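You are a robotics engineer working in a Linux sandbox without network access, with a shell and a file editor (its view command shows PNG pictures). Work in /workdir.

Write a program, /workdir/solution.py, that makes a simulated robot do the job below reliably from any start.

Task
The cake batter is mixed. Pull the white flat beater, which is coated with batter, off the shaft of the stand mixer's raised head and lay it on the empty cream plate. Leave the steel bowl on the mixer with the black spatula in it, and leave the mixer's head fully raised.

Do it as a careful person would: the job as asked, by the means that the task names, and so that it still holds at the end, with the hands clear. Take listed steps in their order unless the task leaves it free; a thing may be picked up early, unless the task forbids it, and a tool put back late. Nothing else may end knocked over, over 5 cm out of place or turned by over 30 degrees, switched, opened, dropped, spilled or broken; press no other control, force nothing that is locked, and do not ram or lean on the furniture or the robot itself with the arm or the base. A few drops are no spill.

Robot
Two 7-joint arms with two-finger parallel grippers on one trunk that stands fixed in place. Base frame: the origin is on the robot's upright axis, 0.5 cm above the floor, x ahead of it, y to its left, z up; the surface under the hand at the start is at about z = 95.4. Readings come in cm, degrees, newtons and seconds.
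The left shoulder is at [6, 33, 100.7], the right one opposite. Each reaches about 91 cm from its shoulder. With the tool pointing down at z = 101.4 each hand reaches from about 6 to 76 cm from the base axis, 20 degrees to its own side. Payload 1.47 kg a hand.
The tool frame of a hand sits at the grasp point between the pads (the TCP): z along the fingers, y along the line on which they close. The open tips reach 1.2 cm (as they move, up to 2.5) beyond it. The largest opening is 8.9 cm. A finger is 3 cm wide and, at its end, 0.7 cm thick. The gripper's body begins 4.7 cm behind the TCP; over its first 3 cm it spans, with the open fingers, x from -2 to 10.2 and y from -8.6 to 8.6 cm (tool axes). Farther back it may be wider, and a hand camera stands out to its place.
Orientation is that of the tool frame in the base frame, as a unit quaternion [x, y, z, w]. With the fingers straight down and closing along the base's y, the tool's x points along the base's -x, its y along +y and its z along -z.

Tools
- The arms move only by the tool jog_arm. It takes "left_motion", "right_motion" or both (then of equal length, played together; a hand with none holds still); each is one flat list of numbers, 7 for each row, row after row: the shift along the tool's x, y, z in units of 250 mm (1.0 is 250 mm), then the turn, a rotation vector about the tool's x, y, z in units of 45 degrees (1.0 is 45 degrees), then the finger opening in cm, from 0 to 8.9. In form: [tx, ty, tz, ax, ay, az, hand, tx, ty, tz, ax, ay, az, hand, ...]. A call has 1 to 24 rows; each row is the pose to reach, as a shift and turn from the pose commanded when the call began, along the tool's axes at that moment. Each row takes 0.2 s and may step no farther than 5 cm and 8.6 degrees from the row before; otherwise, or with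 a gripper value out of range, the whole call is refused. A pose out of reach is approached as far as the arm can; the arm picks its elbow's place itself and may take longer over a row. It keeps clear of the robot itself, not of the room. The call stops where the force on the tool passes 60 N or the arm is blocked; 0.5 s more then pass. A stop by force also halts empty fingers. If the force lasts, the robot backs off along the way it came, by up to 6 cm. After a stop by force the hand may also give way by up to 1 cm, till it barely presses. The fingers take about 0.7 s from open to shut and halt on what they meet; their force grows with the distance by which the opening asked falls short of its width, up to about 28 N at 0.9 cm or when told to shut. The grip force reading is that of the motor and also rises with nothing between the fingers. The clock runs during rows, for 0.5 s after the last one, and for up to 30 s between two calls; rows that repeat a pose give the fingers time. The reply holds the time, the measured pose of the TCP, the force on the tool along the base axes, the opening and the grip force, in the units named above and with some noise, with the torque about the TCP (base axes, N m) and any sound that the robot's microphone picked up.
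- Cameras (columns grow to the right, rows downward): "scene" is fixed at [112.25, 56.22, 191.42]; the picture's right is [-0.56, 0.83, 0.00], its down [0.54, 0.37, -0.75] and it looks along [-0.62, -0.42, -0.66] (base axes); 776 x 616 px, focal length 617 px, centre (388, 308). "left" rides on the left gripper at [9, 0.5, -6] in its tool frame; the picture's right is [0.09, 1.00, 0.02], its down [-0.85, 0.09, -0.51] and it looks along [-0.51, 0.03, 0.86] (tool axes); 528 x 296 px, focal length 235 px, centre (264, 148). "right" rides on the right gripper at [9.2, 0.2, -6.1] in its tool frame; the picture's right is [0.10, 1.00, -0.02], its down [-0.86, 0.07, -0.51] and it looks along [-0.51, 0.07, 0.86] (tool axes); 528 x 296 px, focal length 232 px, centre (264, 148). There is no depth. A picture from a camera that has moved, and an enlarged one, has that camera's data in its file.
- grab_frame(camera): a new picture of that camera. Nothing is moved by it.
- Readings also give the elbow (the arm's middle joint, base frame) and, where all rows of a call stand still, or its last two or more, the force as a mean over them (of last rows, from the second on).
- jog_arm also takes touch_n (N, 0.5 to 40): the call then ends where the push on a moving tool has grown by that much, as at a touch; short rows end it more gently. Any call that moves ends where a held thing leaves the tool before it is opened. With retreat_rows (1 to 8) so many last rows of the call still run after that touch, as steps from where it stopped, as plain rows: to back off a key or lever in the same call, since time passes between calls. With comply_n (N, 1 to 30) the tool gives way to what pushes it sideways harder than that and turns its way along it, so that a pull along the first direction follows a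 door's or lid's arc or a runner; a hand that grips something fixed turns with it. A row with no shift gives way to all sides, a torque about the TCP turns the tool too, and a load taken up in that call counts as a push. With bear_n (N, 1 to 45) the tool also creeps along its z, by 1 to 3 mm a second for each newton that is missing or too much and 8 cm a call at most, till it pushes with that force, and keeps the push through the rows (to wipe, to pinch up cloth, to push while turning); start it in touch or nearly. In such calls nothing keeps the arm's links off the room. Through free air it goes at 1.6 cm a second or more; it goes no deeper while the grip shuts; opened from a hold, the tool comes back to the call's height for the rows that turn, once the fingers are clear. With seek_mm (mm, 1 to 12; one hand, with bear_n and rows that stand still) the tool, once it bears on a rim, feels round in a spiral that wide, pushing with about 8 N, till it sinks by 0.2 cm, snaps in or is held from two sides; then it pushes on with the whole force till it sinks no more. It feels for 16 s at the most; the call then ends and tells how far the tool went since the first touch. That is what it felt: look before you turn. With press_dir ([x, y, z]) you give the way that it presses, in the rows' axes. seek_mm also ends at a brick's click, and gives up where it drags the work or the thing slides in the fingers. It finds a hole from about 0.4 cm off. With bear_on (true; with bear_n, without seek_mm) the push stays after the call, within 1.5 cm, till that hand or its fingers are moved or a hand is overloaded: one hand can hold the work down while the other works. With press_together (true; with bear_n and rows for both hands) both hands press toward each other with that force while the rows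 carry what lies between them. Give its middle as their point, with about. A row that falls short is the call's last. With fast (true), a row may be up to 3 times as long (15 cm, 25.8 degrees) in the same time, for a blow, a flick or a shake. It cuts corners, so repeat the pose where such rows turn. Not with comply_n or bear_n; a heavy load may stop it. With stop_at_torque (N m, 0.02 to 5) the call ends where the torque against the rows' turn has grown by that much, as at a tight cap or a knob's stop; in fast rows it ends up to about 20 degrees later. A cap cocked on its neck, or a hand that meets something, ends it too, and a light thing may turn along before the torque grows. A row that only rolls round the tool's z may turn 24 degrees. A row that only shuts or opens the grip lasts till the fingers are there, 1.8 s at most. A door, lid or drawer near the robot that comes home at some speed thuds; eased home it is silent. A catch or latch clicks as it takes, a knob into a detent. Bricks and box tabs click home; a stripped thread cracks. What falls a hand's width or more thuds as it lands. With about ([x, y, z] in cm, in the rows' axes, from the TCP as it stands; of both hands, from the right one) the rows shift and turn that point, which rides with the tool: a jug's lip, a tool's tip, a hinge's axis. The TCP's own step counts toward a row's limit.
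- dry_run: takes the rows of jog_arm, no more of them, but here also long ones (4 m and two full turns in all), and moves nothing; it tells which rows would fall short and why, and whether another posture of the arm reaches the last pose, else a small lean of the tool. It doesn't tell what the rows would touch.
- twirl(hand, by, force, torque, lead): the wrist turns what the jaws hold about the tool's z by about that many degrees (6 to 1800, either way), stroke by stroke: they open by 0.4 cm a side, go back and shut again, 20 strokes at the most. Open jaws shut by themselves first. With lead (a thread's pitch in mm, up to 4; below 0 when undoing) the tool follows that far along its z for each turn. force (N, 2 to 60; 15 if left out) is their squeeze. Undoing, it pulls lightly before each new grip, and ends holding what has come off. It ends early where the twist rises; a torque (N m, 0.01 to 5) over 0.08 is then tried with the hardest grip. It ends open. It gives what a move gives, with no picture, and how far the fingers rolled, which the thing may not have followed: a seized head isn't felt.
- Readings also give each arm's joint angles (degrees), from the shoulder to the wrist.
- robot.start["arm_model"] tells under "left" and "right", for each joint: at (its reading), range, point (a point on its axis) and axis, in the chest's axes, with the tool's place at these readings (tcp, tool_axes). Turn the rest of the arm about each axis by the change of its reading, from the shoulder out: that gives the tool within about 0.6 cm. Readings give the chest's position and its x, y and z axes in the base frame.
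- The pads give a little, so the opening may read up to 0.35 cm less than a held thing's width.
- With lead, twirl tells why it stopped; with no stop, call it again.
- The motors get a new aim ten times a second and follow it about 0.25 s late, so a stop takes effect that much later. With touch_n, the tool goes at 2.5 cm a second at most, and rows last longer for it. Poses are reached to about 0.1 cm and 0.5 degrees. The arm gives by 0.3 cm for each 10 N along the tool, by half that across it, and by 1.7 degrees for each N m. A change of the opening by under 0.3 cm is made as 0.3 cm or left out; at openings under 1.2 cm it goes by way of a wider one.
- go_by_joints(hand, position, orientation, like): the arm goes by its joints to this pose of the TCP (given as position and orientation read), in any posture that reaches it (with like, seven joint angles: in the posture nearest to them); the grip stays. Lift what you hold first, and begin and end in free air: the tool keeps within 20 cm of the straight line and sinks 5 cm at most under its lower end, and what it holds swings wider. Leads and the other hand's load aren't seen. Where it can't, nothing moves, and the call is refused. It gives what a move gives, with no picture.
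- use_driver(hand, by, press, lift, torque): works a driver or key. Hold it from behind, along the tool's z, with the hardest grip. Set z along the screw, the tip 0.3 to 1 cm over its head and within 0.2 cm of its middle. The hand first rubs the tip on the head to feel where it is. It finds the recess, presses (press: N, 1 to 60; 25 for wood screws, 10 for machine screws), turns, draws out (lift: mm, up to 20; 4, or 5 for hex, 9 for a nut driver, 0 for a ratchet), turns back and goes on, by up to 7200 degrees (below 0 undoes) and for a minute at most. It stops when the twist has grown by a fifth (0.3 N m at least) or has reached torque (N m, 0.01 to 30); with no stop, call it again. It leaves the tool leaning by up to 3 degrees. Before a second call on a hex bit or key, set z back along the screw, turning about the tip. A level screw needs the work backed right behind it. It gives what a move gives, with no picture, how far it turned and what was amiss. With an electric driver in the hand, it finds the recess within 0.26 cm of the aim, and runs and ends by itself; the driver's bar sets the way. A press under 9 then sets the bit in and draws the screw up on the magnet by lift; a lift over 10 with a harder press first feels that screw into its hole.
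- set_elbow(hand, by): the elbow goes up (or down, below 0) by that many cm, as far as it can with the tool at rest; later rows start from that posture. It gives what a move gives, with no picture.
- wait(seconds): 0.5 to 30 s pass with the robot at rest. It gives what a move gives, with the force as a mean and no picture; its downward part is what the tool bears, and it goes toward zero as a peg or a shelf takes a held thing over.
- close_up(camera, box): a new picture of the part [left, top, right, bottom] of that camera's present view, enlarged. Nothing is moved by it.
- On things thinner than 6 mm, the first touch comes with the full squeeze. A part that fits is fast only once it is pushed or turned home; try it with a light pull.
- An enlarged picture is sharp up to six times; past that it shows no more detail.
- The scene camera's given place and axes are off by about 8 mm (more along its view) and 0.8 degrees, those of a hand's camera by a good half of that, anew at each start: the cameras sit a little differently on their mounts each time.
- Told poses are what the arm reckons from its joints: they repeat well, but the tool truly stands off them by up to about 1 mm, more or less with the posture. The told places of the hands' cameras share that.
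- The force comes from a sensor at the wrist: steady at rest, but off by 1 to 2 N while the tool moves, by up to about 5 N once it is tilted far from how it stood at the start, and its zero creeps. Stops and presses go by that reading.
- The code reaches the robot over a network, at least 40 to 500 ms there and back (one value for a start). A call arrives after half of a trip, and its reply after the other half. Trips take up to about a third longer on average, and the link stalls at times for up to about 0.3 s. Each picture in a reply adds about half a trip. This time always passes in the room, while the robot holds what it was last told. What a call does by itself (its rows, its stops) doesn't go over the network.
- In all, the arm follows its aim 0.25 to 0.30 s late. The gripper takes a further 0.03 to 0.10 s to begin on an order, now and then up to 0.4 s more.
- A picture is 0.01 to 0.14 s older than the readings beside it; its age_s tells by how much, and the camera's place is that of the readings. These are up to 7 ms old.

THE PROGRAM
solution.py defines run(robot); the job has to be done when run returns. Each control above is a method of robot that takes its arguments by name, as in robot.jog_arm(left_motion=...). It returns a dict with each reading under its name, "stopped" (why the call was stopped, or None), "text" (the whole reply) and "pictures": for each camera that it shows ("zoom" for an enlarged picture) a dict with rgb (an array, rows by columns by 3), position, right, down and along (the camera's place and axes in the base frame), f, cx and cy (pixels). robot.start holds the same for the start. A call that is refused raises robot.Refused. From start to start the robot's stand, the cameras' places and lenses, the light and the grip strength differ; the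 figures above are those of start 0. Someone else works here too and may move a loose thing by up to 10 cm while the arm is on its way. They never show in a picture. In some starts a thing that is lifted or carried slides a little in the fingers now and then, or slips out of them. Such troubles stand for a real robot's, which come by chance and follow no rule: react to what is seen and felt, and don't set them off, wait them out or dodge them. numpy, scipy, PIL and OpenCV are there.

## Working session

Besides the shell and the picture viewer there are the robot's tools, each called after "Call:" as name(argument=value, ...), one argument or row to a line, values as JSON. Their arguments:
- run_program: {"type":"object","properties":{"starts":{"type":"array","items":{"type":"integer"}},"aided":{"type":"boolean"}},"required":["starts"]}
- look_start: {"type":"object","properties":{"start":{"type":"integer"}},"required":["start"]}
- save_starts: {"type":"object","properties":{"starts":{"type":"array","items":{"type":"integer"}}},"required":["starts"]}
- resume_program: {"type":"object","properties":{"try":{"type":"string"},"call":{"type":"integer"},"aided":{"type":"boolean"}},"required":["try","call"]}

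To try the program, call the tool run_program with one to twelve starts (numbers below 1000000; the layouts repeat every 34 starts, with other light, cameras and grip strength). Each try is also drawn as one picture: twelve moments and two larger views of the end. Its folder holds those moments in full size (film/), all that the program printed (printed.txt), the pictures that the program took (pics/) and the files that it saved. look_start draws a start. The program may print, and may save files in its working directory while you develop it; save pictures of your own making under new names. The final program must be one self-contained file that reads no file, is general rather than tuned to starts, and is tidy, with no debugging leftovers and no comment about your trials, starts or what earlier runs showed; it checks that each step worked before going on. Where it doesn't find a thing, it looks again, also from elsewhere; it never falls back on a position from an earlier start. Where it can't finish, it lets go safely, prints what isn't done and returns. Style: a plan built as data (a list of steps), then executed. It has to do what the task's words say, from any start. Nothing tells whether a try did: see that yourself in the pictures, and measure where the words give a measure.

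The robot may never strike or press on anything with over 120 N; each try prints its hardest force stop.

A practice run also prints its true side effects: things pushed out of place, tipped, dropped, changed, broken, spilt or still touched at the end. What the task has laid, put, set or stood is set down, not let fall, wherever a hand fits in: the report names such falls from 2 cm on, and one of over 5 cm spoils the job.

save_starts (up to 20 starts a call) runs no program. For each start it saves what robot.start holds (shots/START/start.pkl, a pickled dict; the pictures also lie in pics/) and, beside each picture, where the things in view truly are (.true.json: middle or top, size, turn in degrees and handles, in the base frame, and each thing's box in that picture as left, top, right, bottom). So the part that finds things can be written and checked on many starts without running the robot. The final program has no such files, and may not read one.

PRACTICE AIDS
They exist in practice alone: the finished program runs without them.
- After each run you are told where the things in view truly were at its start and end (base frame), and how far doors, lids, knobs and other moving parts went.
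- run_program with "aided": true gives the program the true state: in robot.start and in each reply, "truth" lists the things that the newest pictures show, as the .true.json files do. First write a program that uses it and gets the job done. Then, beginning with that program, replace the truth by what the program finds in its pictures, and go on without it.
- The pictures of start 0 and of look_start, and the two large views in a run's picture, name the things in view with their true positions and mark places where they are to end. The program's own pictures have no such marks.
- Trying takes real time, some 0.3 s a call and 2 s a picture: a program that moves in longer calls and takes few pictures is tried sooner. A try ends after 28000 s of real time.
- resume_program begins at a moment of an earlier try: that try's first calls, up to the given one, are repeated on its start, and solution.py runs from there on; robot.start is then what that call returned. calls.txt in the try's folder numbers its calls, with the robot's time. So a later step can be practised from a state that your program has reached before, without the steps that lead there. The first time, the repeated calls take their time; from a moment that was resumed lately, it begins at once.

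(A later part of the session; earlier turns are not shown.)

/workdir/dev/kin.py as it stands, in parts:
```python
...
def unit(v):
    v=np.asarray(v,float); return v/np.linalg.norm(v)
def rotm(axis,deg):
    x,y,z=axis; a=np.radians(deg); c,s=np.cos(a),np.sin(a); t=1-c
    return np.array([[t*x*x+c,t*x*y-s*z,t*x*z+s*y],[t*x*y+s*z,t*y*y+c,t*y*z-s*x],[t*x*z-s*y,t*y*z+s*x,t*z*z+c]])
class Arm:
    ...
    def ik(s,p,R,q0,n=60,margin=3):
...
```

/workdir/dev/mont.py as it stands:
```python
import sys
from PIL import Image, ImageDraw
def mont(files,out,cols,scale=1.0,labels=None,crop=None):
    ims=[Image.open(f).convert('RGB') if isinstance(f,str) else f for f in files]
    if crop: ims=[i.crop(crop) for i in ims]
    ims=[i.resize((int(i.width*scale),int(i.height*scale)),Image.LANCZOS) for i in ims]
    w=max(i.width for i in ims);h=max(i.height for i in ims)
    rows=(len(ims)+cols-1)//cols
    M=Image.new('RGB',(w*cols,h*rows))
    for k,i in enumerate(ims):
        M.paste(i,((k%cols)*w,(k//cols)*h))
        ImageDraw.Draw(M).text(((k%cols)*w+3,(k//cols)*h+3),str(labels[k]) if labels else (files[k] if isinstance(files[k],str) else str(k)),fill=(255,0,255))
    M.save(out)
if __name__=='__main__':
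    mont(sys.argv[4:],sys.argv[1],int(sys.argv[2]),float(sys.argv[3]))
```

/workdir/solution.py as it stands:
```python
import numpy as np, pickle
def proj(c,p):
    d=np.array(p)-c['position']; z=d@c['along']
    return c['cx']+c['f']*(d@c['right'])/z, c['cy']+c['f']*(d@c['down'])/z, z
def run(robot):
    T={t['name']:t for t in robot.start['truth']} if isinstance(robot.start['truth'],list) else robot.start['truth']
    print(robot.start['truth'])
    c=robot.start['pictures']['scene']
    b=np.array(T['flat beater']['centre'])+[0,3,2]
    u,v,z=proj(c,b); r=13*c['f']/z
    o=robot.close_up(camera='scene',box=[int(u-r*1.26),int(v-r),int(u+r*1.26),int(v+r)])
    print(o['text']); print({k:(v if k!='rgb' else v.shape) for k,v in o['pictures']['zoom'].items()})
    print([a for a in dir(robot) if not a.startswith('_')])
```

Call:
run_program(
  starts=[10,6,16],
  aided=true,
)

```text
start 10: the program crashed; ended at 0 s after 1 calls; force stops 0; side effects: none; picture: runs/002_start10/film.png
truly, at the start (base frame, cm): flat beater middle [65.3, 21.4, 126.4], turned 60.0 degrees; cream side plate middle [79.1, -14.2, 98.8], turned -64.0 degrees; mixer gear hub middle [63.7, 29.1, 133.4], turned to 0.0 degrees (shut 0.0, open 360.0); beater shaft middle [63.9, 28.1, 130.8], turned to 0.0 degrees (shut 0.0, open 360.0); vanilla bottle cap middle [58.7, -62.1, 115.0], turned 140.0 degrees; mixer head middle [61.4, 39.7, 129.7], turned to 57.0 degrees (shut 0.0, open 57.0); vanilla bottle middle [58.7, -62.1, 106.0], turned 140.0 degrees; wire whisk middle [69.7, -37.8, 99.5], turned 79.0 degrees; rubber spatula middle [64.0, 13.2, 113.9], turned -99.0 degrees
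truly, at the end (base frame, cm): flat beater middle [65.3, 21.4, 126.4], turned 60.0 degrees; cream side plate middle [79.1, -14.2, 98.8], turned -64.0 degrees; mixer gear hub middle [63.7, 29.1, 133.4], turned to 0.0 degrees (shut 0.0, open 360.0); beater shaft middle [63.9, 28.1, 130.8], turned to 0.0 degrees (shut 0.0, open 360.0); vanilla bottle cap middle [58.7, -62.1, 115.0], turned 140.0 degrees; mixer head middle [61.4, 39.7, 129.7], turned to 57.0 degrees (shut 0.0, open 57.0); vanilla bottle middle [58.7, -62.1, 106.0], turned 140.0 degrees; wire whisk middle [69.7, -37.8, 99.5], turned 79.0 degrees; rubber spatula middle [64.0, 13.2, 113.9], turned -99.0 degrees
truly, parts that move: mixer gear hub turns from 0 (shut) to 360 (open) degrees: 0 at the start, 0 to 0 on the way, 0 at the end; beater shaft turns from 0 (shut) to 360 (open) degrees: 0 at the start, 0 to 0 on the way, 0 at the end; mixer head turns from 0 (shut) to 57 (open) degrees: 57 at the start, 57 to 57 on the way, 57 at the end
[{'name': 'flat beater', 'centre': [65.3, 21.4, 126.4], 'size': [14.3, 2.0, 15.0], 'yaw': 60.0, 'tilt': 123, 'foot_top_z': [116.5, 136.2]}, {'name': 'cream side plate', 'centre': [79.1, -14.2, 98.8], 'size': [21.0, 20.7, 2.1], 'yaw': -64.0, 'tilt': 0, 'foot_top_z': [97.8, 99.9]}, {'name': 'mixer gear hub', 'centre': [63.7, 29.1, 133.4], 'moves': 'turns', 'axis': [-0.17, 0.82, 0.54], 'pivot': [63.7, 29.1, 133.4], 'now': 0.0, 'shut_open': [0.0, 360.0]}, {'name': 'beater shaft', 'centre': [63.9, 28.1, 130.8], 'moves': 'turns', 'axis': [0.17, -0.82, -0.54], 'pivot': [64.0, 27.6, 130.5], 'now': 0.0, 'shut_open': [0.0, 360.0]}, {'name': 'vanilla bottle cap', 'centre': [58.7, -62.1, 115.0], 'size': [3.7, 3.7, 1.6], 'yaw': 140.0, 'tilt': 0, 'foot_top_z': [114.2, 115.8]}, {'name':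 'mixer head', 'centre': [61.4, 39.7, 129.7], 'handles': [[62.9, 32.9, 140.9]], 'moves': 'turns', 'axis': [-0.98, -0.21, 0.0], 'pivot': [62.1, 36.7, 118.1], 'now': 57.0, 'shut_open': [0.0, 57.0]}, {'name': 'vanilla bottle', 'centre': [58.7, -62.1, 106.0], 'size': [7.7, 7.7, 18.9], 'yaw': 140.0, 'tilt': 0, 'foot_top_z': [96.5, 115.4]}, {'name': 'wire whisk', 'centre': [69.7, -37.8, 99.5], 'size': [26.0, 5.8, 5.8], 'yaw': 79.0, 'tilt': 7, 'foot_top_z': [95.0, 104.1]}, {'name': 'rubber spatula', 'centre': [64.0, 13.2, 113.9], 'size': [28.9, 5.4, 0.8], 'yaw': -99.0, 'tilt': 55, 'foot_top_z': [101.7, 126.0]}]
Traceback (most recent call last):
  File "solution.py", line 11, in run
    o=robot.close_up(camera='scene',box=[int(u-r*1.26),int(v-r),int(u+r*1.26),int(v+r)])
Refused: 832 is not a number from 0 to 776

start 6: the program ran to its end; ended at 0 s after 1 calls; force stops 0; side effects: none; picture: runs/002_start6/film.png
truly, at the start (base frame, cm): flat beater middle [57.1, 12.1, 115.8], turned 59.0 degrees; cream side plate middle [67.5, -19.3, 90.5], turned -169.0 degrees; glass jar lid middle [51.8, 58.2, 121.1], turned 93.0 degrees; ring biscuit middle [45.0, 54.1, 104.5], turned 20.0 degrees; ring biscuit middle [43.8, 58.2, 103.9], turned 0.0 degrees; ring biscuit middle [45.8, 60.8, 104.3], turned 97.0 degrees; ring biscuit middle [47.7, 51.6, 103.9], turned 58.0 degrees; ring biscuit middle [44.4, 62.5, 103.7], turned -121.0 degrees; ring biscuit middle [46.2, 55.3, 102.7], turned 81.0 degrees; ring biscuit middle [45.7, 59.4, 103.2], turned 144.0 degrees; ring biscuit middle [44.5, 54.5, 101.1], turned -136.0 degrees; ring biscuit middle [48.9, 55.8, 104.3], turned 89.0 degrees; ring biscuit middle [50.3, 56.7, 105.3], turned 115.0 degrees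; ring biscuit middle [44.2, 59.7, 100.4], turned 176.0 degrees; ring biscuit middle [51.9, 52.7, 105.4], turned 89.0 degrees; ring biscuit middle [49.6, 52.1, 102.8], turned 123.0 degrees
truly, at the end (base frame, cm): flat beater middle [57.1, 12.1, 115.8], turned 59.0 degrees; cream side plate middle [67.5, -19.3, 90.5], turned -169.0 degrees; glass jar lid middle [51.8, 58.2, 121.1], turned 93.0 degrees; ring biscuit middle [45.0, 54.1, 104.5], turned 20.0 degrees; ring biscuit middle [43.8, 58.2, 103.9], turned 0.0 degrees; ring biscuit middle [45.8, 60.8, 104.3], turned 97.0 degrees; ring biscuit middle [47.7, 51.6, 103.9], turned 58.0 degrees; ring biscuit middle [44.4, 62.5, 103.7], turned -121.0 degrees; ring biscuit middle [46.2, 55.3, 102.7], turned 81.0 degrees; ring biscuit middle [45.7, 59.4, 103.2], turned 144.0 degrees; ring biscuit middle [44.5, 54.5, 101.1], turned -136.0 degrees; ring biscuit middle [48.9, 55.8, 104.3], turned 89.0 degrees; ring biscuit middle [50.3, 56.7, 105.3], turned 115.0 degrees; ring biscuit middle [44.2, 59.7, 100.4], turned 176.0 degrees; ring biscuit middle [51.9, 52.7, 105.4], turned 89.0 degrees; ring biscuit middle [49.6, 52.1, 102.8], turned 123.0 degrees
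.1, 1.8, 13.8], 'yaw': 59.0, 'tilt': 123, 'foot_top_z': [106.8, 124.8]}, {'name': 'cream side plate', 'centre': [67.5, -19.3, 90.5], 'size': [19.3, 19.0, 1.9], 'yaw': -169.0, 'tilt': 0, 'foot_top_z': [89.5, 91.4]}, {'name': 'glass jar lid', 'centre': [51.8, 58.2, 121.1], 'size': [14.3, 14.3, 16.7], 'yaw': 93.0, 'tilt': 0, 'foot_top_z': [112.7, 129.4], 'handles': [[51.8, 58.2, 126.6]]}, {'name': 'ring biscuit', 'centre': [45.0, 54.1, 104.5], 'size': [5.5, 5.5, 1.6], 'yaw': 20.0, 'tilt': 156, 'foot_top_z': [102.6, 106.4]}, {'name': 'ring biscuit', 'centre': [43.8, 58.2, 103.9], 'size': [5.5, 5.5, 1.6], 'yaw': 0.0, 'tilt': 123, 'foot_top_z': [100.6, 107.2]}, {'name': 'ring biscuit', 'centre': [45.8, 60.8, 104.3], 'size': [5.5, 5.5, 1.6], 'yaw': 97.0, 'tilt': 43, 'foot_top_z': [101.0, 107.5]}, {'name': 'ring biscuit', 'centre': [47.7, 51.6, 103.9], 'size': [5.5, 5.5, 1.6], 'yaw': 58.0, 'tilt': 138, 'foot_top_z': [100.8, 107.0]}, {'name': 'ring biscuit', 'centre': [44.4, 62.5, 103.7], 'size': [5.5, 5.5, 1.6], 'yaw': -121.0, 'tilt': 94, 'foot_top_z': [100.2, 107.3]}, {'name': 'ring biscuit', 'centre': [46.2, 55.3, 102.7], 'size': [5.5, 5.5, 1.6], 'yaw': 81.0, 'tilt': 42, 'foot_top_z': [99.5, 105.9]}, {'name': 'ring biscuit', 'centre': [45.7, 59.4, 103.2], 'size': [5.5, 5.5, 1.6], 'yaw': 144.0, 'tilt': 42, 'foot_top_z': [100.7, 105.6]}, {'name': 'ring biscuit', 'centre': [44.5, 54.5, 101.1], 'size': [5.5, 5.5, 1.6], 'yaw': -136.0, 'tilt': 62, 'foot_top_z': [98.0, 104.3]}, {'name': 'ring biscuit', 'centre': [48.9, 55.8, 104.3], 'size': [5.5, 5.5, 1.6], 'yaw': 89.0, 'tilt': 33, 'foot_top_z': [101.9, 106.7]}, {'name': 'ring biscuit', 'centre': [50.3, 56.7, 105.3], 'size': [5.5, 5.5, 1.6], 'yaw': 115.0, 'tilt': 29, 'foot_top_z': [102.9, 107.6]}, {'name': 'ring biscuit', 'centre': [44.2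, 59.7, 100.4], 'size': [5.5, 5.5, 1.6], 'yaw': 176.0, 'tilt': 59, 'foot_top_z': [97.5, 103.3]}, {'name': 'ring biscuit', 'centre': [51.9, 52.7, 105.4], 'size': [5.5, 5.5, 1.6], 'yaw': 89.0, 'tilt': 5, 'foot_top_z': [104.2, 106.5]}, {'name': 'ring biscuit', 'centre': [49.6, 52.1, 102.8], 'size': [5.5, 5.5, 1.6], 'yaw': 123.0, 'tilt': 11, 'foot_top_z': [101.4, 104.2]}]
2.89 times; it has an f, cx and cy of its own
{'position': array([130.53,   9.57, 174.79]), 'right': array([-0.0187,  0.9998,  0.    ]), 'down': array([ 0.64  ,  0.012 , -0.7683]), 'along': array([-0.7681, -0.0144, -0.6401]), 'f': 2195.5, 'cx': 226.0, 'cy': 384.6, 'age_s': 0.024, 'rgb': (616, 776, 3)}
['Refused', 'start']

start 16: the program ran to its end; ended at 1 s after 1 calls; force stops 0; side effects: none; picture: runs/002_start16/film.png
truly, at the start (base frame, cm): flat beater middle [58.5, 17.7, 115.8], turned 63.0 degrees; cream side plate middle [70.1, -14.6, 90.4], turned -137.0 degrees; glass jar lid middle [50.6, 63.6, 119.3], turned 96.0 degrees; ring biscuit middle [44.3, 59.3, 103.6], turned 24.0 degrees; ring biscuit middle [43.0, 63.2, 103.0], turned 3.0 degrees; ring biscuit middle [47.1, 57.1, 103.1], turned 61.0 degrees; ring biscuit middle [44.8, 65.8, 103.4], turned 100.0 degrees; ring biscuit middle [45.4, 60.6, 101.9], turned 84.0 degrees; ring biscuit middle [43.3, 67.3, 102.9], turned -117.0 degrees; ring biscuit middle [44.8, 64.4, 102.4], turned 147.0 degrees; mixer head middle [54.2, 34.3, 118.9], turned to 57.0 degrees (shut 0.0, open 57.0); ring biscuit middle [47.9, 61.2, 103.4], turned 92.0 degrees; ring biscuit middle [43.9, 59.7, 100.4], turned -133.0 degrees; ring biscuit middle [49.2, 62.1, 104.3], turned 118.0 degrees; ring biscuit middle [51.0, 58.5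, 104.5], turned 92.0 degrees; ring biscuit middle [48.8, 57.7, 102.0], turned 126.0 degrees
truly, at the end (base frame, cm): flat beater middle [58.5, 17.7, 115.8], turned 63.0 degrees; cream side plate middle [70.1, -14.6, 90.4], turned -137.0 degrees; glass jar lid middle [50.6, 63.6, 119.3], turned 96.0 degrees; ring biscuit middle [44.3, 59.3, 103.6], turned 24.0 degrees; ring biscuit middle [43.0, 63.2, 103.0], turned 3.0 degrees; ring biscuit middle [47.1, 57.1, 103.1], turned 61.0 degrees; ring biscuit middle [44.8, 65.8, 103.4], turned 100.0 degrees; ring biscuit middle [45.4, 60.6, 101.9], turned 84.0 degrees; ring biscuit middle [43.3, 67.3, 102.9], turned -117.0 degrees; ring biscuit middle [44.8, 64.4, 102.4], turned 147.0 degrees; mixer head middle [54.2, 34.3, 118.9], turned to 57.0 degrees (shut 0.0, open 57.0); ring biscuit middle [47.9, 61.2, 103.4], turned 92.0 degrees; ring biscuit middle [43.9, 59.7, 100.4], turned -133.0 degrees; ring biscuit middle [49.2, 62.1, 104.3], turned 118.0 degrees; ring biscuit middle [51.0, 58.5, 104.5], turned 92.0 degrees; ring biscuit middle [48.8, 57.7, 102.0], turned 126.0 degrees
truly, parts that move: mixer head turns from 0 (shut) to 57 (open) degrees: 57 at the start, 57 to 57 on the way, 57 at the end
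.9]}, {'name': 'cream side plate', 'centre': [70.1, -14.6, 90.4], 'size': [19.3, 19.0, 1.9], 'yaw': -137.0, 'tilt': 0, 'foot_top_z': [89.4, 91.4]}, {'name': 'glass jar lid', 'centre': [50.6, 63.6, 119.3], 'size': [13.6, 13.6, 15.8], 'yaw': 96.0, 'tilt': 0, 'foot_top_z': [111.4, 127.2], 'handles': [[50.6, 63.6, 124.6]]}, {'name': 'ring biscuit', 'centre': [44.3, 59.3, 103.6], 'size': [5.2, 5.2, 1.5], 'yaw': 24.0, 'tilt': 156, 'foot_top_z': [101.8, 105.4]}, {'name': 'ring biscuit', 'centre': [43.0, 63.2, 103.0], 'size': [5.2, 5.2, 1.5], 'yaw': 3.0, 'tilt': 123, 'foot_top_z': [99.9, 106.1]}, {'name': 'ring biscuit', 'centre': [47.1, 57.1, 103.1], 'size': [5.2, 5.2, 1.5], 'yaw': 61.0, 'tilt': 138, 'foot_top_z': [100.1, 106.0]}, {'name': 'ring biscuit', 'centre': [44.8, 65.8, 103.4], 'size': [5.2, 5.2, 1.5], 'yaw': 100.0, 'tilt': 43, 'foot_top_z': [100.3, 106.4]}, {'name': 'ring biscuit', 'centre': [45.4, 60.6, 101.9], 'size': [5.2, 5.2, 1.5], 'yaw': 84.0, 'tilt': 42, 'foot_top_z': [98.9, 104.9]}, {'name': 'ring biscuit', 'centre': [43.3, 67.3, 102.9], 'size': [5.2, 5.2, 1.5], 'yaw': -117.0, 'tilt': 94, 'foot_top_z': [99.5, 106.3]}, {'name': 'ring biscuit', 'centre': [44.8, 64.4, 102.4], 'size': [5.2, 5.2, 1.5], 'yaw': 147.0, 'tilt': 42, 'foot_top_z': [100.1, 104.7]}, {'name': 'mixer head', 'centre': [54.2, 34.3, 118.9], 'handles': [[55.8, 28.1, 129.2]], 'moves': 'turns', 'axis': [-0.97, -0.25, 0.0], 'pivot': [54.9, 31.6, 108.2], 'now': 57.0, 'shut_open': [0.0, 57.0]}, {'name': 'ring biscuit', 'centre': [47.9, 61.2, 103.4], 'size': [5.2, 5.2, 1.5], 'yaw': 92.0, 'tilt': 33, 'foot_top_z': [101.1, 105.7]}, {'name': 'ring biscuit', 'centre': [43.9, 59.7, 100.4], 'size': [5.2, 5.2, 1.5], 'yaw': -133.0, 'tilt': 62, 'foot_top_z': [97.5, 103.4]}, {'name': 'ring biscuit', 'centre': [49.2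, 62.1, 104.3], 'size': [5.2, 5.2, 1.5], 'yaw': 118.0, 'tilt': 29, 'foot_top_z': [102.1, 106.6]}, {'name': 'ring biscuit', 'centre': [51.0, 58.5, 104.5], 'size': [5.2, 5.2, 1.5], 'yaw': 92.0, 'tilt': 5, 'foot_top_z': [103.4, 105.5]}, {'name': 'ring biscuit', 'centre': [48.8, 57.7, 102.0], 'size': [5.2, 5.2, 1.5], 'yaw': 126.0, 'tilt': 11, 'foot_top_z': [100.6, 103.3]}]
3.19 times; it has an f, cx and cy of its own
{'position': array([ 35.34, -64.13, 176.66]), 'right': array([ 0.9399, -0.3415,  0.    ]), 'down': array([-0.2227, -0.613 , -0.7581]), 'along': array([ 0.2589,  0.7125, -0.6522]), 'f': 2478.8, 'cx': 558.8, 'cy': 606.4, 'age_s': 0.084, 'rgb': (616, 776, 3)}
['Refused', 'start']
```

```bash
cd /workdir; ls runs/002_start6 runs/002_start6/*/; python3 dev/mont.py dev/m1.png 2 1 runs/002_start6/pics/*zoom*.png runs/002_start16/pics/*zoom*.png
```

```text
runs/002_start6:
calls.txt
film
film.png
pics
printed.txt
solution.py

runs/002_start6/film/:
00_0s.png
01_0s.png
02_0s.png
03_0s.png
04_0s.png
05_0s.png
06_0s.png
07_0s.png
08_0s.png
09_0s.png
10_0s.png
11_0s.png

runs/002_start6/pics/:
000_left.json
000_left.png
000_right.json
000_right.png
000_scene.json
000_scene.png
001_zoom.json
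001_zoom.png
```

View /workdir/dev/m1.png

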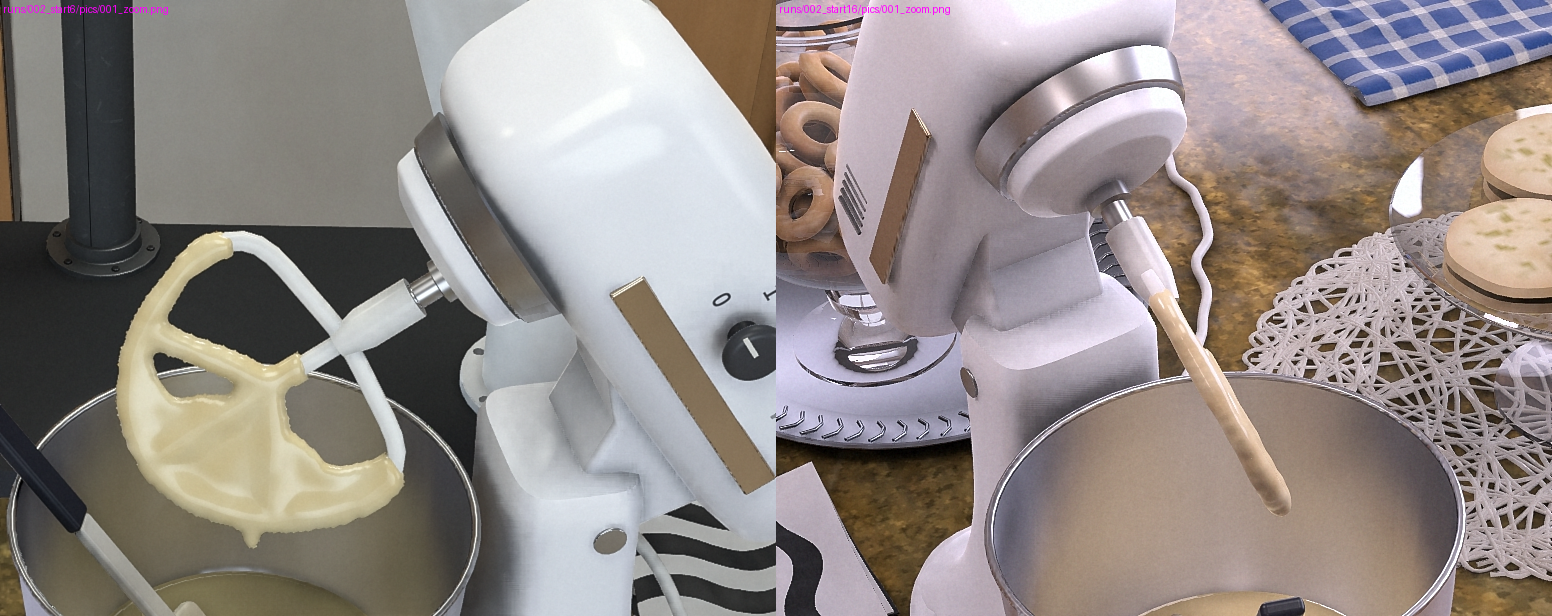

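```bash
cd /workdir; cat > dev/lib.py <<'E'
import pickle, cv2
class Bot:
    def __init__(s,robot):
        s.r=robot; s.last=dict(robot.start); s.arm={h:Arm(robot.start,h) for h in('left','right')}
        s.grip={h:robot.start[h+'_gripper_width'] for h in('left','right')}; s.T={}; s.note(robot.start); s.log=[]
    def note(s,o):
        s.last.update(o)
        for t in o.get('truth',[]) or []: s.T[t['name']]=t
        return o
    def pose(s,h): return np.array(s.last[h+'_position']),Rot.from_quat(s.last[h+'_orientation']).as_matrix()
    def q(s,h): return np.array(s.last[h+'_joint angles'])
    def show(s,h,tag=''):
        l=s.last; print(tag,'t',l['t'],l[h+'_position'],'F',l[h+'_contact_force'],'M',l[h+'_moment'],'w',l[h+'_gripper_width'],l[h+'_grip_force'],l['stopped'] or '')
    def line(s,h,p=None,R=None,grip=None,step=3.0,hold=0,**kw):
        p0,R0=s.pose(h); p=p0 if p is None else np.array(p,float); R=R0 if R is None else R
        if grip is not None: s.grip[h]=grip
        while True:
            p0,R0=s.pose(h); d=R0.T@(p-p0); w=np.degrees(Rot.from_matrix(R0.T@R).as_rotvec())
            n=max(1,int(np.ceil(max(np.linalg.norm(d)/step,np.linalg.norm(w)/7)))); m=min(n,24-hold)
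            rows=[]
            for k in list(range(1,m+1))+[m]*hold: rows+=[*(d*k/n/25),*(w*k/n/45),s.grip[h]]
            o=s.note(s.r.jog_arm(**{h+'_motion':[float(x) for x in rows]},**kw))
            if m==n or o['stopped']: return o
    def joints(s,h,p,R,like=None):
        kw={} if like is None else dict(like=[float(x) for x in like])
        return s.note(s.r.go_by_joints(hand=h,position=[float(x) for x in p],orientation=[float(x) for x in Rot.from_matrix(R).as_quat()],**kw))
def proj(c,p):
    d=np.array(p)-c['position']; z=d@c['along']
    return np.stack([c['cx']+c['f']*(d@c['right'])/z, c['cy']+c['f']*(d@c['down'])/z],-1)
def truth_frame(T):
    b=T['flat beater']; sc=(b['size'][2]/15.03+b['size'][0]/14.3)/2; hd=b['yaw']-48.0
    M=rotm([0,0,1],hd); u=M@[0,np.cos(np.radians(33)),np.sin(np.radians(33))]
    return np.array(b['centre']),M,u,sc
def graspR(M,u,roll,pitch,camup):
    n=rotm(u,roll)@M[:,0]
    z=np.cos(np.radians(pitch))*n+np.sin(np.radians(pitch))*u
    x=unit(u-(u@z)*z)*(1 if camup else -1)
    return np.c_[x,np.cross(z,x),z]
E
cat > dev/e1.py <<'E'
def run(robot):
    B=Bot(robot); c,M,u,sc=truth_frame(B.T); h='right'
    g=c+u*5.5*sc; R=graspR(M,u,20,35,True); z=R[:,2]; print(R)
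    tcp=g-1.2*z
    q,e=B.arm[h].ik(tcp-25*z,R,B.q(h),n=200); print(q,e)
    o=B.joints(h,tcp-25*z,R,q); print(o['text'])
    o=B.line(h,tcp-20*z,R); print(o['text'],o['pictures'].keys())
    B.note(robot.grab_frame(camera=h))
    o=B.line(h,tcp-8*z,R,grip=5); B.show(h)
    B.note(robot.grab_frame(camera=h))
    o=B.line(h,tcp,R,touch_n=8); B.show(h,'in')
    B.note(robot.grab_frame(camera=h))
    o=B.line(h,grip=0,hold=3); B.show(h,'shut')
    B.note(robot.grab_frame(camera=h))
    for k in range(1,9):
        o=B.line(h,tcp-u*0.5*k,R,step=0.25,hold=2); B.show(h,'pull%d'%k); print([l for l in o['text'].split('\n') if 'left' not in l and 'right' not in l and 'chest' not in l])
    B.note(robot.grab_frame(camera=h))
    B.note(robot.grab_frame(camera='scene'))
    print(B.q(h))
E
cat dev/kin.py dev/lib.py dev/e1.py > solution.py
```

```text
(no output)
```

Call:
run_program(
  starts=[10],
  aided=true,
)

```text
start 10: the program ran to its end; ended at 28 s after 19 calls; force stops 0; side effects: beater is still touched; picture: runs/003_start10/film.png
truly, at the start (base frame, cm): flat beater middle [65.3, 21.4, 126.4], turned 60.0 degrees; cream side plate middle [79.1, -14.2, 98.8], turned -64.0 degrees; mixer gear hub middle [63.7, 29.1, 133.4], turned to 0.0 degrees (shut 0.0, open 360.0); beater shaft middle [63.9, 28.1, 130.8], turned to 0.0 degrees (shut 0.0, open 360.0); vanilla bottle cap middle [58.7, -62.1, 115.0], turned 140.0 degrees; mixer head middle [61.4, 39.7, 129.7], turned to 57.0 degrees (shut 0.0, open 57.0); vanilla bottle middle [58.7, -62.1, 106.0], turned 140.0 degrees; wire whisk middle [69.7, -37.8, 99.5], turned 79.0 degrees; rubber spatula middle [64.0, 13.2, 113.9], turned -99.0 degrees
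truly, at the end (base frame, cm): flat beater middle [66.5, 19.2, 123.1], turned 120.0 degrees; cream side plate middle [79.1, -14.2, 98.8], turned -64.0 degrees; beater shaft middle [65.1, 25.4, 128.4], turned to -57.0 degrees (shut 0.0, open 360.0); mixer gear hub middle [64.4, 25.7, 131.1], turned to -23.7 degrees (shut 0.0, open 360.0); mixer head middle [62.0, 36.9, 130.1], turned to 43.0 degrees (shut 0.0, open 57.0); rubber spatula middle [64.0, 13.2, 113.9], turned -99.0 degrees; steel mixing bowl middle [65.6, 20.0, 109.0], turned 94.0 degrees; stand mixer middle [63.4, 29.6, 108.7], turned 102.0 degrees; pistachio cookie middle [94.6, 45.2, 110.2], turned -126.0 degrees; ring biscuit middle [58.6, 61.4, 113.1], turned -141.0 degrees; pistachio cookie middle [94.8, 45.4, 108.9], turned 94.0 degrees; pistachio cookie middle [100.3, 40.8, 110.5], turned 81.0 degrees; ring biscuit middle [58.8, 64.0, 113.8], turned 96.0 degrees; ring biscuit middle [63.9, 64.7, 113.2], turned 124.0 degrees; ring biscuit middle [61.7, 63.4, 109.8], turned -62.0 degrees
truly, parts that move: mixer gear hub turns from 0 (shut) to 360 (open) degrees: 0 at the start, -25.5 to 0 on the way, -23.7 at the end; beater shaft turns from 0 (shut) to 360 (open) degrees: 0 at the start, -61.2 to 0 on the way, -57 at the end; mixer head turns from 0 (shut) to 57 (open) degrees: 57 at the start, 43 to 57 on the way, 43 at the end
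t_moment: [0.02, 0.0, 0.01]
left_gripper_width: 8.88
left_grip_force: 0.0
left_joint angles: [28.5, 5.5, 13.2, 29.0, -2.0, 145.7, -140.1]
left_elbow: [12.41, 28.21, 129.39]
right_position: [48.08, 5.43, 127.36]
right_orientation: [0.42, 0.535, 0.733, 0.002]
right_contact_force: [-0.1, 0.3, -0.4]
right_moment: [0.05, -0.03, -0.02]
right_gripper_width: 8.88
right_grip_force: 0.1
right_joint angles: [-8.7, -25.7, 42.1, 121.1, 137.9, 28.9, -174.2]
right_elbow: [-2.51, -28.09, 128.8]
chest position: [-0.01, 0.0, 100.69]
chest axes: [[1.0, 0.0, 0.0], [0.0, 1.0, 0.0], [0.0, 0.0, 1.0]]
t: 5.0
left_position: [28.31, 15.2, 137.3]
left_orientation: [0.001, 1.0, 0.0, -0.001]
left_contact_force: [0.1, -0.1, 0.0]
left_moment: [0.02, 0.01, 0.01]
left_gripper_width: 8.88
left_grip_force: 0.1
left_joint angles: [28.6, 5.5, 13.2, 29.0, -2.1, 145.7, -140.1]
left_elbow: [12.41, 28.21, 129.39]
right_position: [51.26, 9.4, 127.78]
right_orientation: [0.419, 0.532, 0.736, 0.008]
right_contact_force: [-0.5, 0.5, -0.5]
right_moment: [0.06, -0.04, -0.1]
right_gripper_width: 8.88
right_grip_force: 0.0
right_joint angles: [-29.6, -21.4, 62.9, 111.0, 141.4, 27.5, -175.6]
right_elbow: [0.9, -24.71, 128.8]
right joints allow a turn about the tool's z of: [360.0, -80.0]
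chest position: [0.0, 0.01, 100.69]
chest axes: [[1.0, 0.0, -0.0001], [0.0, 1.0, -0.0001], [0.0001, 0.0001, 1.0]] dict_keys([])
 t 7.0 [58.55, 18.7, 128.63] F [-0.2, 0.6, 0.0] M [0.0, 0.01, -0.06] w 4.99 0.1 
in t 11.2 [63.6, 24.97, 129.32] F [-0.6, 0.3, -0.1] M [0.02, -0.02, -0.08] w 4.99 0.2 
shut t 13.4 [63.62, 24.88, 129.46] F [0.5, -0.9, 3.2] M [0.05, 0.02, -0.1] w 2.05 20.8 
pull1 t 15.4 [63.67, 24.74, 129.34] F [5.4, 4.8, 8.4] M [0.19, -0.05, -0.1] w 2.05 21.1 
['t: 15.4']
pull2 t 17.4 [63.79, 24.08, 128.74] F [2.9, 2.5, 7.0] M [0.3, -0.05, -0.12] w 2.05 21.0 
['t: 17.4']
pull3 t 18.9 [63.86, 23.72, 128.4] F [1.5, 0.9, 5.7] M [0.29, 0.01, -0.09] w 2.05 20.7 
['t: 18.9']
pull4 t 20.4 [63.93, 23.37, 128.07] F [1.7, 1.5, 4.2] M [0.28, 0.04, -0.05] w 2.05 21.4 
['t: 20.4']
pull5 t 21.9 [63.98, 23.14, 127.79] F [1.1, 3.1, 2.0] M [0.31, 0.02, -0.13] w 2.05 20.4 
['t: 21.9']
pull6 t 23.7 [64.07, 22.72, 127.33] F [1.4, 4.6, -0.5] M [0.32, 0.04, -0.06] w 2.05 20.7 
['t: 23.7']
pull7 t 25.4 [64.1, 22.55, 127.1] F [2.4, 9.4, 0.1] M [0.27, 0.16, 0.01] w 2.05 21.3 
['t: 25.4']
pull8 t 27.4 [64.16, 22.21, 126.66] F [3.2, 14.4, -0.9] M [0.29, 0.19, 0.02] w 2.07 20.6 
['t: 27.4']
[ -96.   -49.6  106.8   67.6  140.3   30.2 -143.9]
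```

```bash
cd /workdir; ls runs/003_start10/pics/; cat runs/003_start10/calls.txt | cut -c1-150 | head; python3 dev/mont.py dev/m1.png 3 1 runs/003_start10/pics/0{03,05,07,09,18}_right.png
```

```text
000_left.json
000_left.png
000_right.json
000_right.png
000_scene.json
000_scene.png
004_right.json
004_right.png
006_right.json
006_right.png
009_right.json
009_right.png
011_right.json
011_right.png
022_right.json
022_right.png
023_scene.json
023_scene.png
1 3.9 s go_by_joints
2 5.0 s jog_arm
3 5.2 s grab_frame
4 7.0 s jog_arm
5 7.1 s grab_frame
6 11.2 s jog_arm
7 11.4 s grab_frame
8 13.4 s jog_arm
9 13.6 s grab_frame
10 15.4 s jog_armTraceback (most recent call last):
  File "/workdir/dev/mont.py", line 15, in <module>
    mont(sys.argv[4:],sys.argv[1],int(sys.argv[2]),float(sys.argv[3]))
    ~~~~^^^^^^^^^^^^^^^^^^^^^^^^^^^^^^^^^^^^^^^^^^^^^^^^^^^^^^^^^^^^^^
  File "/workdir/dev/mont.py", line 4, in mont
    ims=[Image.open(f).convert('RGB') if isinstance(f,str) else f for f in files]
         ~~~~~~~~~~^^^
    fp = builtins.open(filename, "rb")
FileNotFoundError: [Errno 2] No such file or directory: 'runs/003_start10/pics/003_right.png'
```

View /workdir/dev/m1.png

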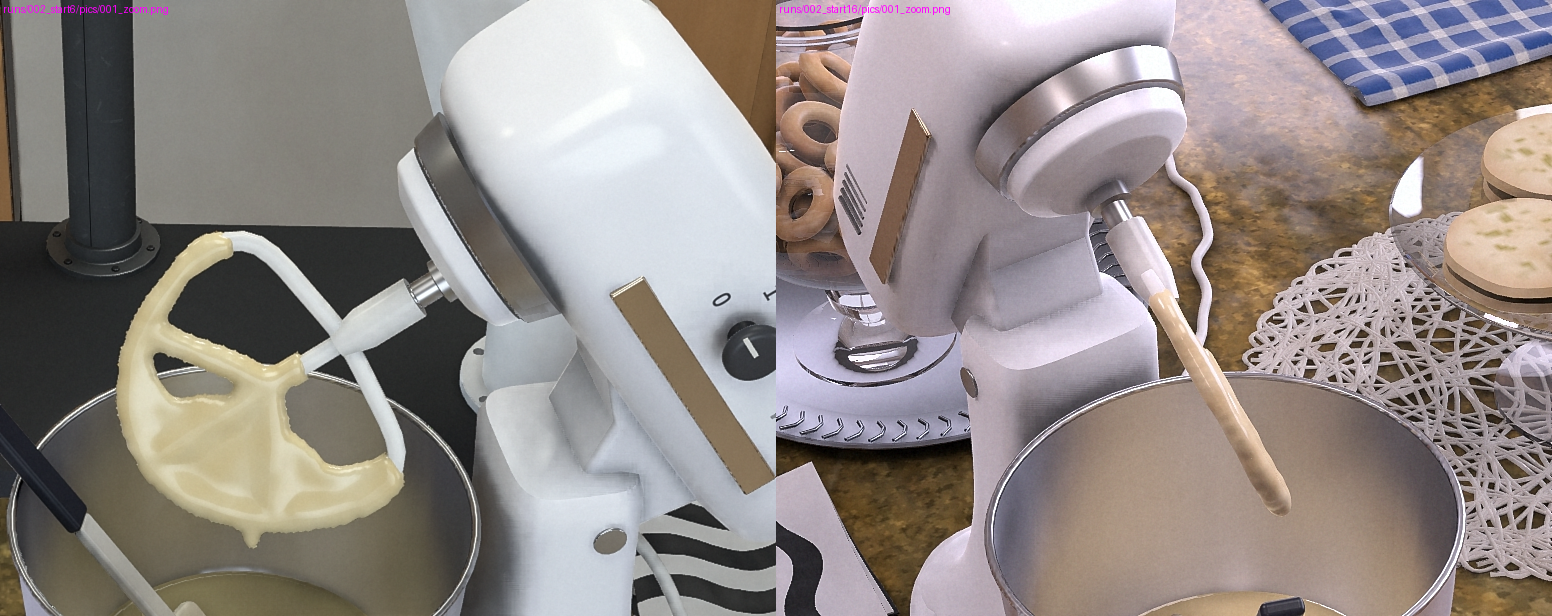

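View /workdir/runs/003_start10/film.png

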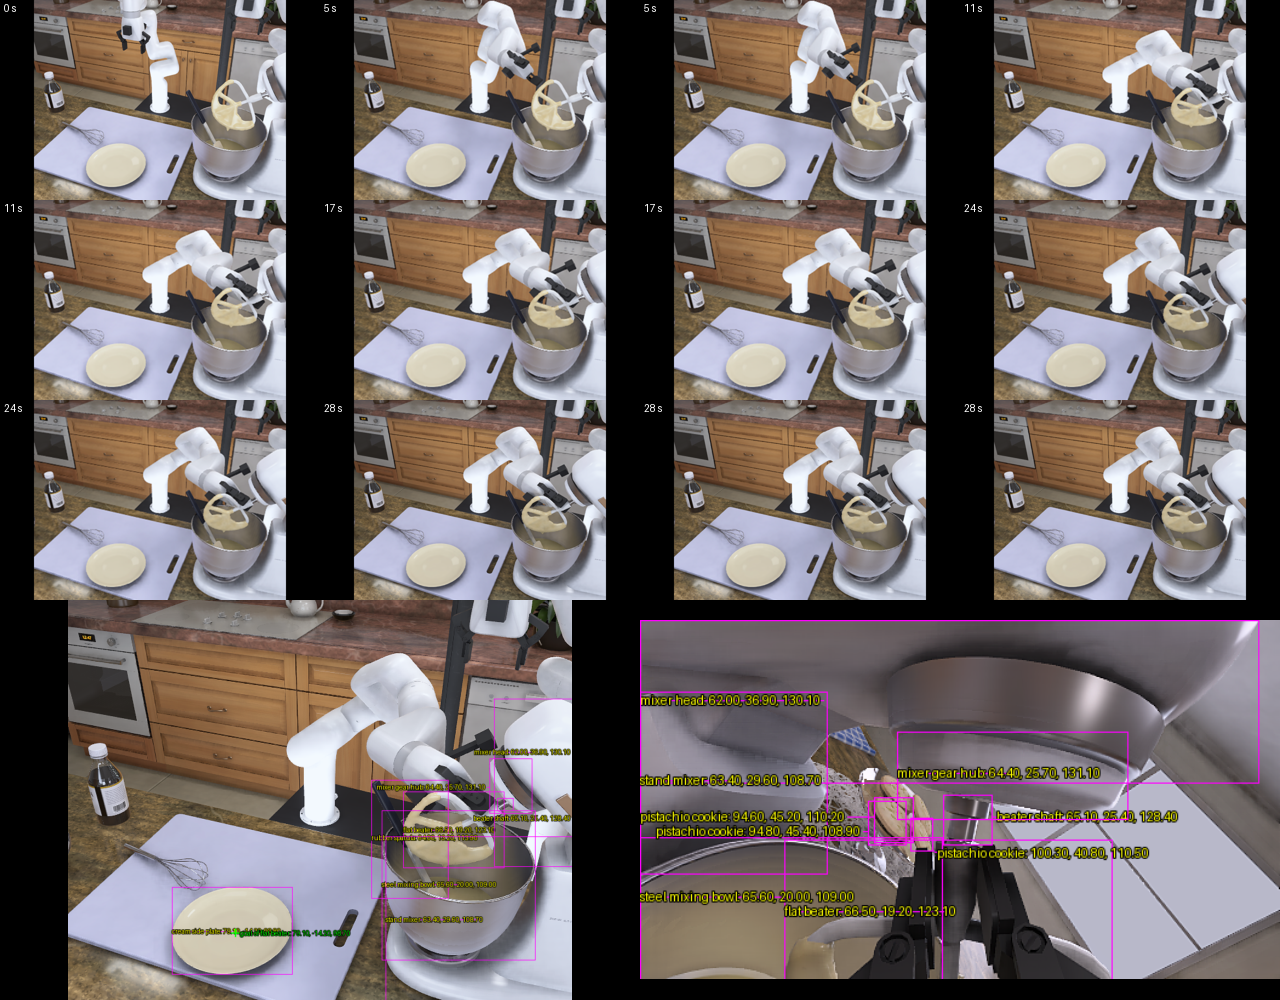

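Call:
save_starts(
  starts=[34,35,36,37,41,44,46,49,52,70,83,104,117,138],
)

```text
shots/34: start.pkl, pics/000_scene.true.json, pics/000_right.true.json, pics/000_left.true.json
shots/35: start.pkl, pics/000_scene.true.json, pics/000_right.true.json, pics/000_left.true.json
shots/36: start.pkl, pics/000_scene.true.json, pics/000_right.true.json, pics/000_left.true.json
shots/37: start.pkl, pics/000_scene.true.json, pics/000_right.true.json, pics/000_left.true.json
shots/41: start.pkl, pics/000_scene.true.json, pics/000_right.true.json, pics/000_left.true.json
shots/44: start.pkl, pics/000_scene.true.json, pics/000_right.true.json, pics/000_left.true.json
shots/46: start.pkl, pics/000_scene.true.json, pics/000_right.true.json, pics/000_left.true.json
shots/49: start.pkl, pics/000_scene.true.json, pics/000_right.true.json, pics/000_left.true.json
shots/52: start.pkl, pics/000_scene.true.json, pics/000_right.true.json, pics/000_left.true.json
shots/70: start.pkl, pics/000_scene.true.json, pics/000_right.true.json, pics/000_left.true.json
shots/83: start.pkl, pics/000_scene.true.json, pics/000_right.true.json, pics/000_left.true.json
shots/104: start.pkl, pics/000_scene.true.json, pics/000_right.true.json, pics/000_left.true.json
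shots/117: start.pkl, pics/000_scene.true.json, pics/000_right.true.json, pics/000_left.true.json
shots/138: start.pkl, pics/000_scene.true.json, pics/000_right.true.json, pics/000_left.true.json
```

```bash
cd /workdir; cat > dev/tab.py <<'E'
import json,pickle,glob,os,sys,numpy as np
def load(s):
    d=pickle.load(open(f'/workdir/shots/{s}/start.pkl','rb'))
    T={}
    for c in ('scene','left','right'):
        for t in json.load(open(f'/workdir/shots/{s}/pics/000_{c}.true.json'))['things']: T[t['name']]=t
    return d,T
ALL=sorted((int(x) for x in os.listdir('/workdir/shots')),key=lambda s:(s%34,s))
if __name__=='__main__':
  for s in ALL:
    if len(sys.argv)>1 and str(s) not in sys.argv: continue
    d,T=load(s); b=T['flat beater'];p=T['cream side plate']; g=np.array(b['centre'])+[-.7,4.4,2.9]
    print(s%34,s,b['centre'],b['size'][2],b['yaw'],p['centre'],'dR %.0f'%np.linalg.norm(g-[6,-33,100.7]),'plate R %.0f L %.0f'%(np.linalg.norm(np.array(p['centre'])-[6,-33,100.7]),np.linalg.norm(np.array(p['centre'])-[6,33,100.7])))
E
python3 dev/tab.py; python3 dev/mont.py dev/m1.png 3 1 runs/003_start10/pics/0{04,06,09,11,22}_right.png
```

```text
0 0 [63.8, 20.5, 125.2] 15.0 52.0 [73.4, -16.1, 97.6] dR 86 plate R 70 L 83
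0 34 [63.8, 20.5, 125.2] 15.0 52.0 [73.4, -16.1, 97.6] dR 86 plate R 70 L 83
1 1 [63.4, 14.0, 130.0] 15.4 58.0 [75.9, -21.7, 101.8] dR 83 plate R 71 L 89
1 35 [63.4, 14.0, 130.0] 15.4 58.0 [75.9, -21.7, 101.8] dR 83 plate R 71 L 89
2 2 [76.1, 27.4, 126.0] 15.1 50.0 [80.6, -9.0, 98.3] dR 99 plate R 78 L 86
2 36 [76.1, 27.4, 126.0] 15.1 50.0 [80.6, -9.0, 98.3] dR 99 plate R 78 L 86
2 70 [76.1, 27.4, 126.0] 15.1 50.0 [80.6, -9.0, 98.3] dR 99 plate R 78 L 86
2 104 [76.1, 27.4, 126.0] 15.1 50.0 [80.6, -9.0, 98.3] dR 99 plate R 78 L 86
2 138 [76.1, 27.4, 126.0] 15.1 50.0 [80.6, -9.0, 98.3] dR 99 plate R 78 L 86
3 3 [64.0, 19.9, 126.4] 15.0 57.0 [73.2, -15.4, 98.8] dR 86 plate R 69 L 83
3 37 [64.0, 19.9, 126.4] 15.0 57.0 [73.2, -15.4, 98.8] dR 86 plate R 69 L 83
4 4 [53.5, 14.6, 114.6] 13.7 56.0 [62.1, -18.8, 89.3] dR 72 plate R 59 L 77
5 5 [59.4, 6.0, 112.5] 13.4 49.0 [62.7, -26.6, 88.0] dR 70 plate R 58 L 83
6 6 [57.1, 12.1, 115.8] 13.8 59.0 [67.5, -19.3, 90.5] dR 73 plate R 64 L 81
7 7 [65.7, 16.6, 128.7] 15.3 57.0 [76.4, -18.6, 100.5] dR 86 plate R 72 L 87
7 41 [65.7, 16.6, 128.7] 15.3 57.0 [76.4, -18.6, 100.5] dR 86 plate R 72 L 87
8 8 [52.4, 10.6, 114.4] 13.5 58.0 [62.1, -20.1, 89.5] dR 68 plate R 59 L 78
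9 9 [51.8, 22.3, 112.4] 13.3 63.0 [65.0, -7.9, 87.9] dR 76 plate R 65 L 73
10 10 [65.3, 21.4, 126.4] 15.0 60.0 [79.1, -14.2, 98.8] dR 88 plate R 76 L 87
10 44 [65.3, 21.4, 126.4] 15.0 60.0 [79.1, -14.2, 98.8] dR 88 plate R 76 L 87
11 11 [57.0, 9.3, 113.9] 13.5 50.0 [60.9, -23.5, 89.1] dR 70 plate R 57 L 80
12 12 [64.1, 20.9, 126.7] 15.2 54.0 [71.8, -16.1, 98.7] dR 87 plate R 68 L 82
12 46 [64.1, 20.9, 126.7] 15.2 54.0 [71.8, -16.1, 98.7] dR 87 plate R 68 L 82
13 13 [50.9, 16.7, 116.8] 13.9 57.0 [62.6, -16.2, 91.2] dR 72 plate R 60 L 76
14 14 [51.1, 10.5, 112.7] 13.4 54.0 [58.0, -21.5, 88.1] dR 67 plate R 55 L 76
15 15 [72.6, 13.6, 128.0] 15.3 59.0 [86.0, -23.0, 99.9] dR 89 plate R 81 L 98
15 49 [72.6, 13.6, 128.0] 15.3 59.0 [86.0, -23.0, 99.9] dR 89 plate R 81 L 98
15 83 [72.6, 13.6, 128.0] 15.3 59.0 [86.0, -23.0, 99.9] dR 89 plate R 81 L 98
15 117 [72.6, 13.6, 128.0] 15.3 59.0 [86.0, -23.0, 99.9] dR 89 plate R 81 L 98
16 16 [58.5, 17.7, 115.8] 13.8 63.0 [70.1, -14.6, 90.4] dR 78 plate R 67 L 81
17 17 [51.9, 14.1, 113.3] 13.6 55.0 [61.5, -17.2, 88.3] dR 70 plate R 59 L 76
18 18 [66.7, 17.6, 126.4] 15.2 52.0 [75.8, -19.1, 98.6] dR 86 plate R 71 L 87
18 52 [66.7, 17.6, 126.4] 15.2 52.0 [75.8, -19.1, 98.6] dR 86 plate R 71 L 87
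19 19 [53.9, 7.6, 113.3] 13.4 53.0 [62.6, -23.7, 88.6] dR 67 plate R 59 L 81
```

View /workdir/dev/m1.png

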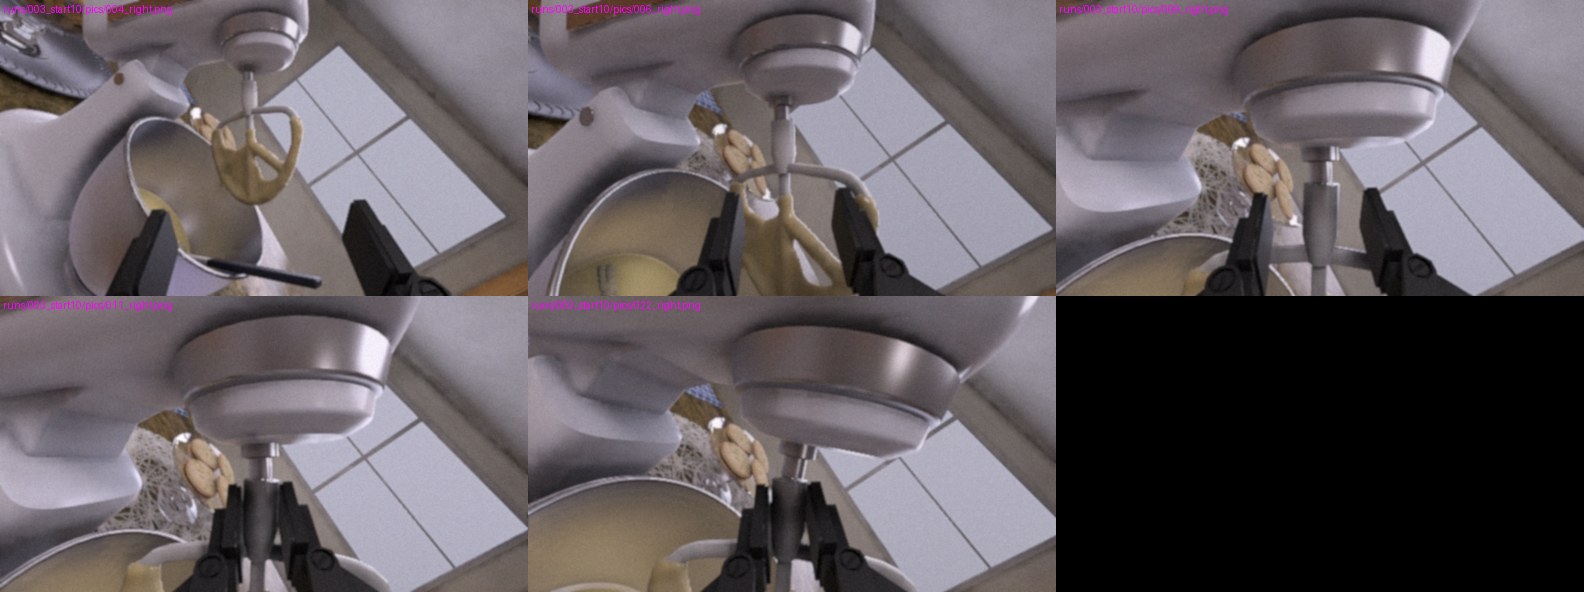

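```bash
cd /workdir; cat >> dev/lib.py <<'E'
def mount(start,h):
    c=start['pictures'][h]; p=np.array(start[h+'_position']); R=Rot.from_quat(start[h+'_orientation']).as_matrix()
    return R.T@(c['position']-p), Rot.from_matrix(R.T@np.c_[c['right'],c['down'],c['along']]).as_matrix()
def lookat(mt,eye,target,down=(0,0,-1)):
    a=unit(np.array(target)-eye); d=unit(np.array(down)-(np.array(down)@a)*a); C=np.c_[np.cross(d,a),d,a]
    R=C@mt[1].T; return np.array(eye)-R@mt[0],R
def bestik(arm,p,R,q0,tries=12):
    rng=np.random.default_rng(0); best=None
    for k in range(tries):
        q,e=arm.ik(p,R,q0 if k==0 else np.clip(q0+rng.normal(0,60,7),arm.lo+5,arm.hi-5),n=80)
        if e<0.1:
            c=np.abs(q-q0).sum()
            if best is None or c<best[0]: best=(c,q)
    return None if best is None else best[1]
def zoom(B,cam,pt,rad):
    c=B.note(B.r.grab_frame(camera=cam))['pictures'][cam]; H,W=c['rgb'].shape[:2]
    u,v=proj(c,pt); r=rad*c['f']/((pt-c['position'])@c['along']); a=W/H
    return B.r.close_up(camera=cam,box=[int(max(0,u-r*a)),int(max(0,v-r)),int(min(W,u+r*a)),int(min(H,v+r))])['pictures']['zoom']
E
cat > dev/e2.py <<'E'
def run(robot):
    B=Bot(robot); c,M,u,sc=truth_frame(B.T); top=c+7.5*sc*u
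    n=rotm(u,26)@M[:,0]; print(n, rotm(u,-26)@M[:,0])
    n=rotm(u,-26)@M[:,0]
    for h,eye,tg,rad in [('left',top-45*M[:,0],top,18),('left',top-28*M[:,0],top,8),('left',top+M@[-30,0,20],top,14),('right',top+M@[0,-45,5],top,16),('right',top+M@[-25,-25,5],c,10)]:
        p,R=lookat(mount(robot.start,h),eye,tg)
        q=bestik(B.arm[h],p,R,B.q(h)); print(q)
        try: B.joints(h,p,R,q)
        except robot.Refused as e: print(e); continue
        zoom(B,h,tg,rad)
    pickle.dump(B.T,open('T.pkl','wb'))
    for k in ('beater shaft','mixer gear hub','stand mixer','steel mixing bowl','rubber spatula'): print(B.T.get(k))
E
cat dev/kin.py dev/lib.py dev/e2.py > solution.py
```

```text
(no output)
```

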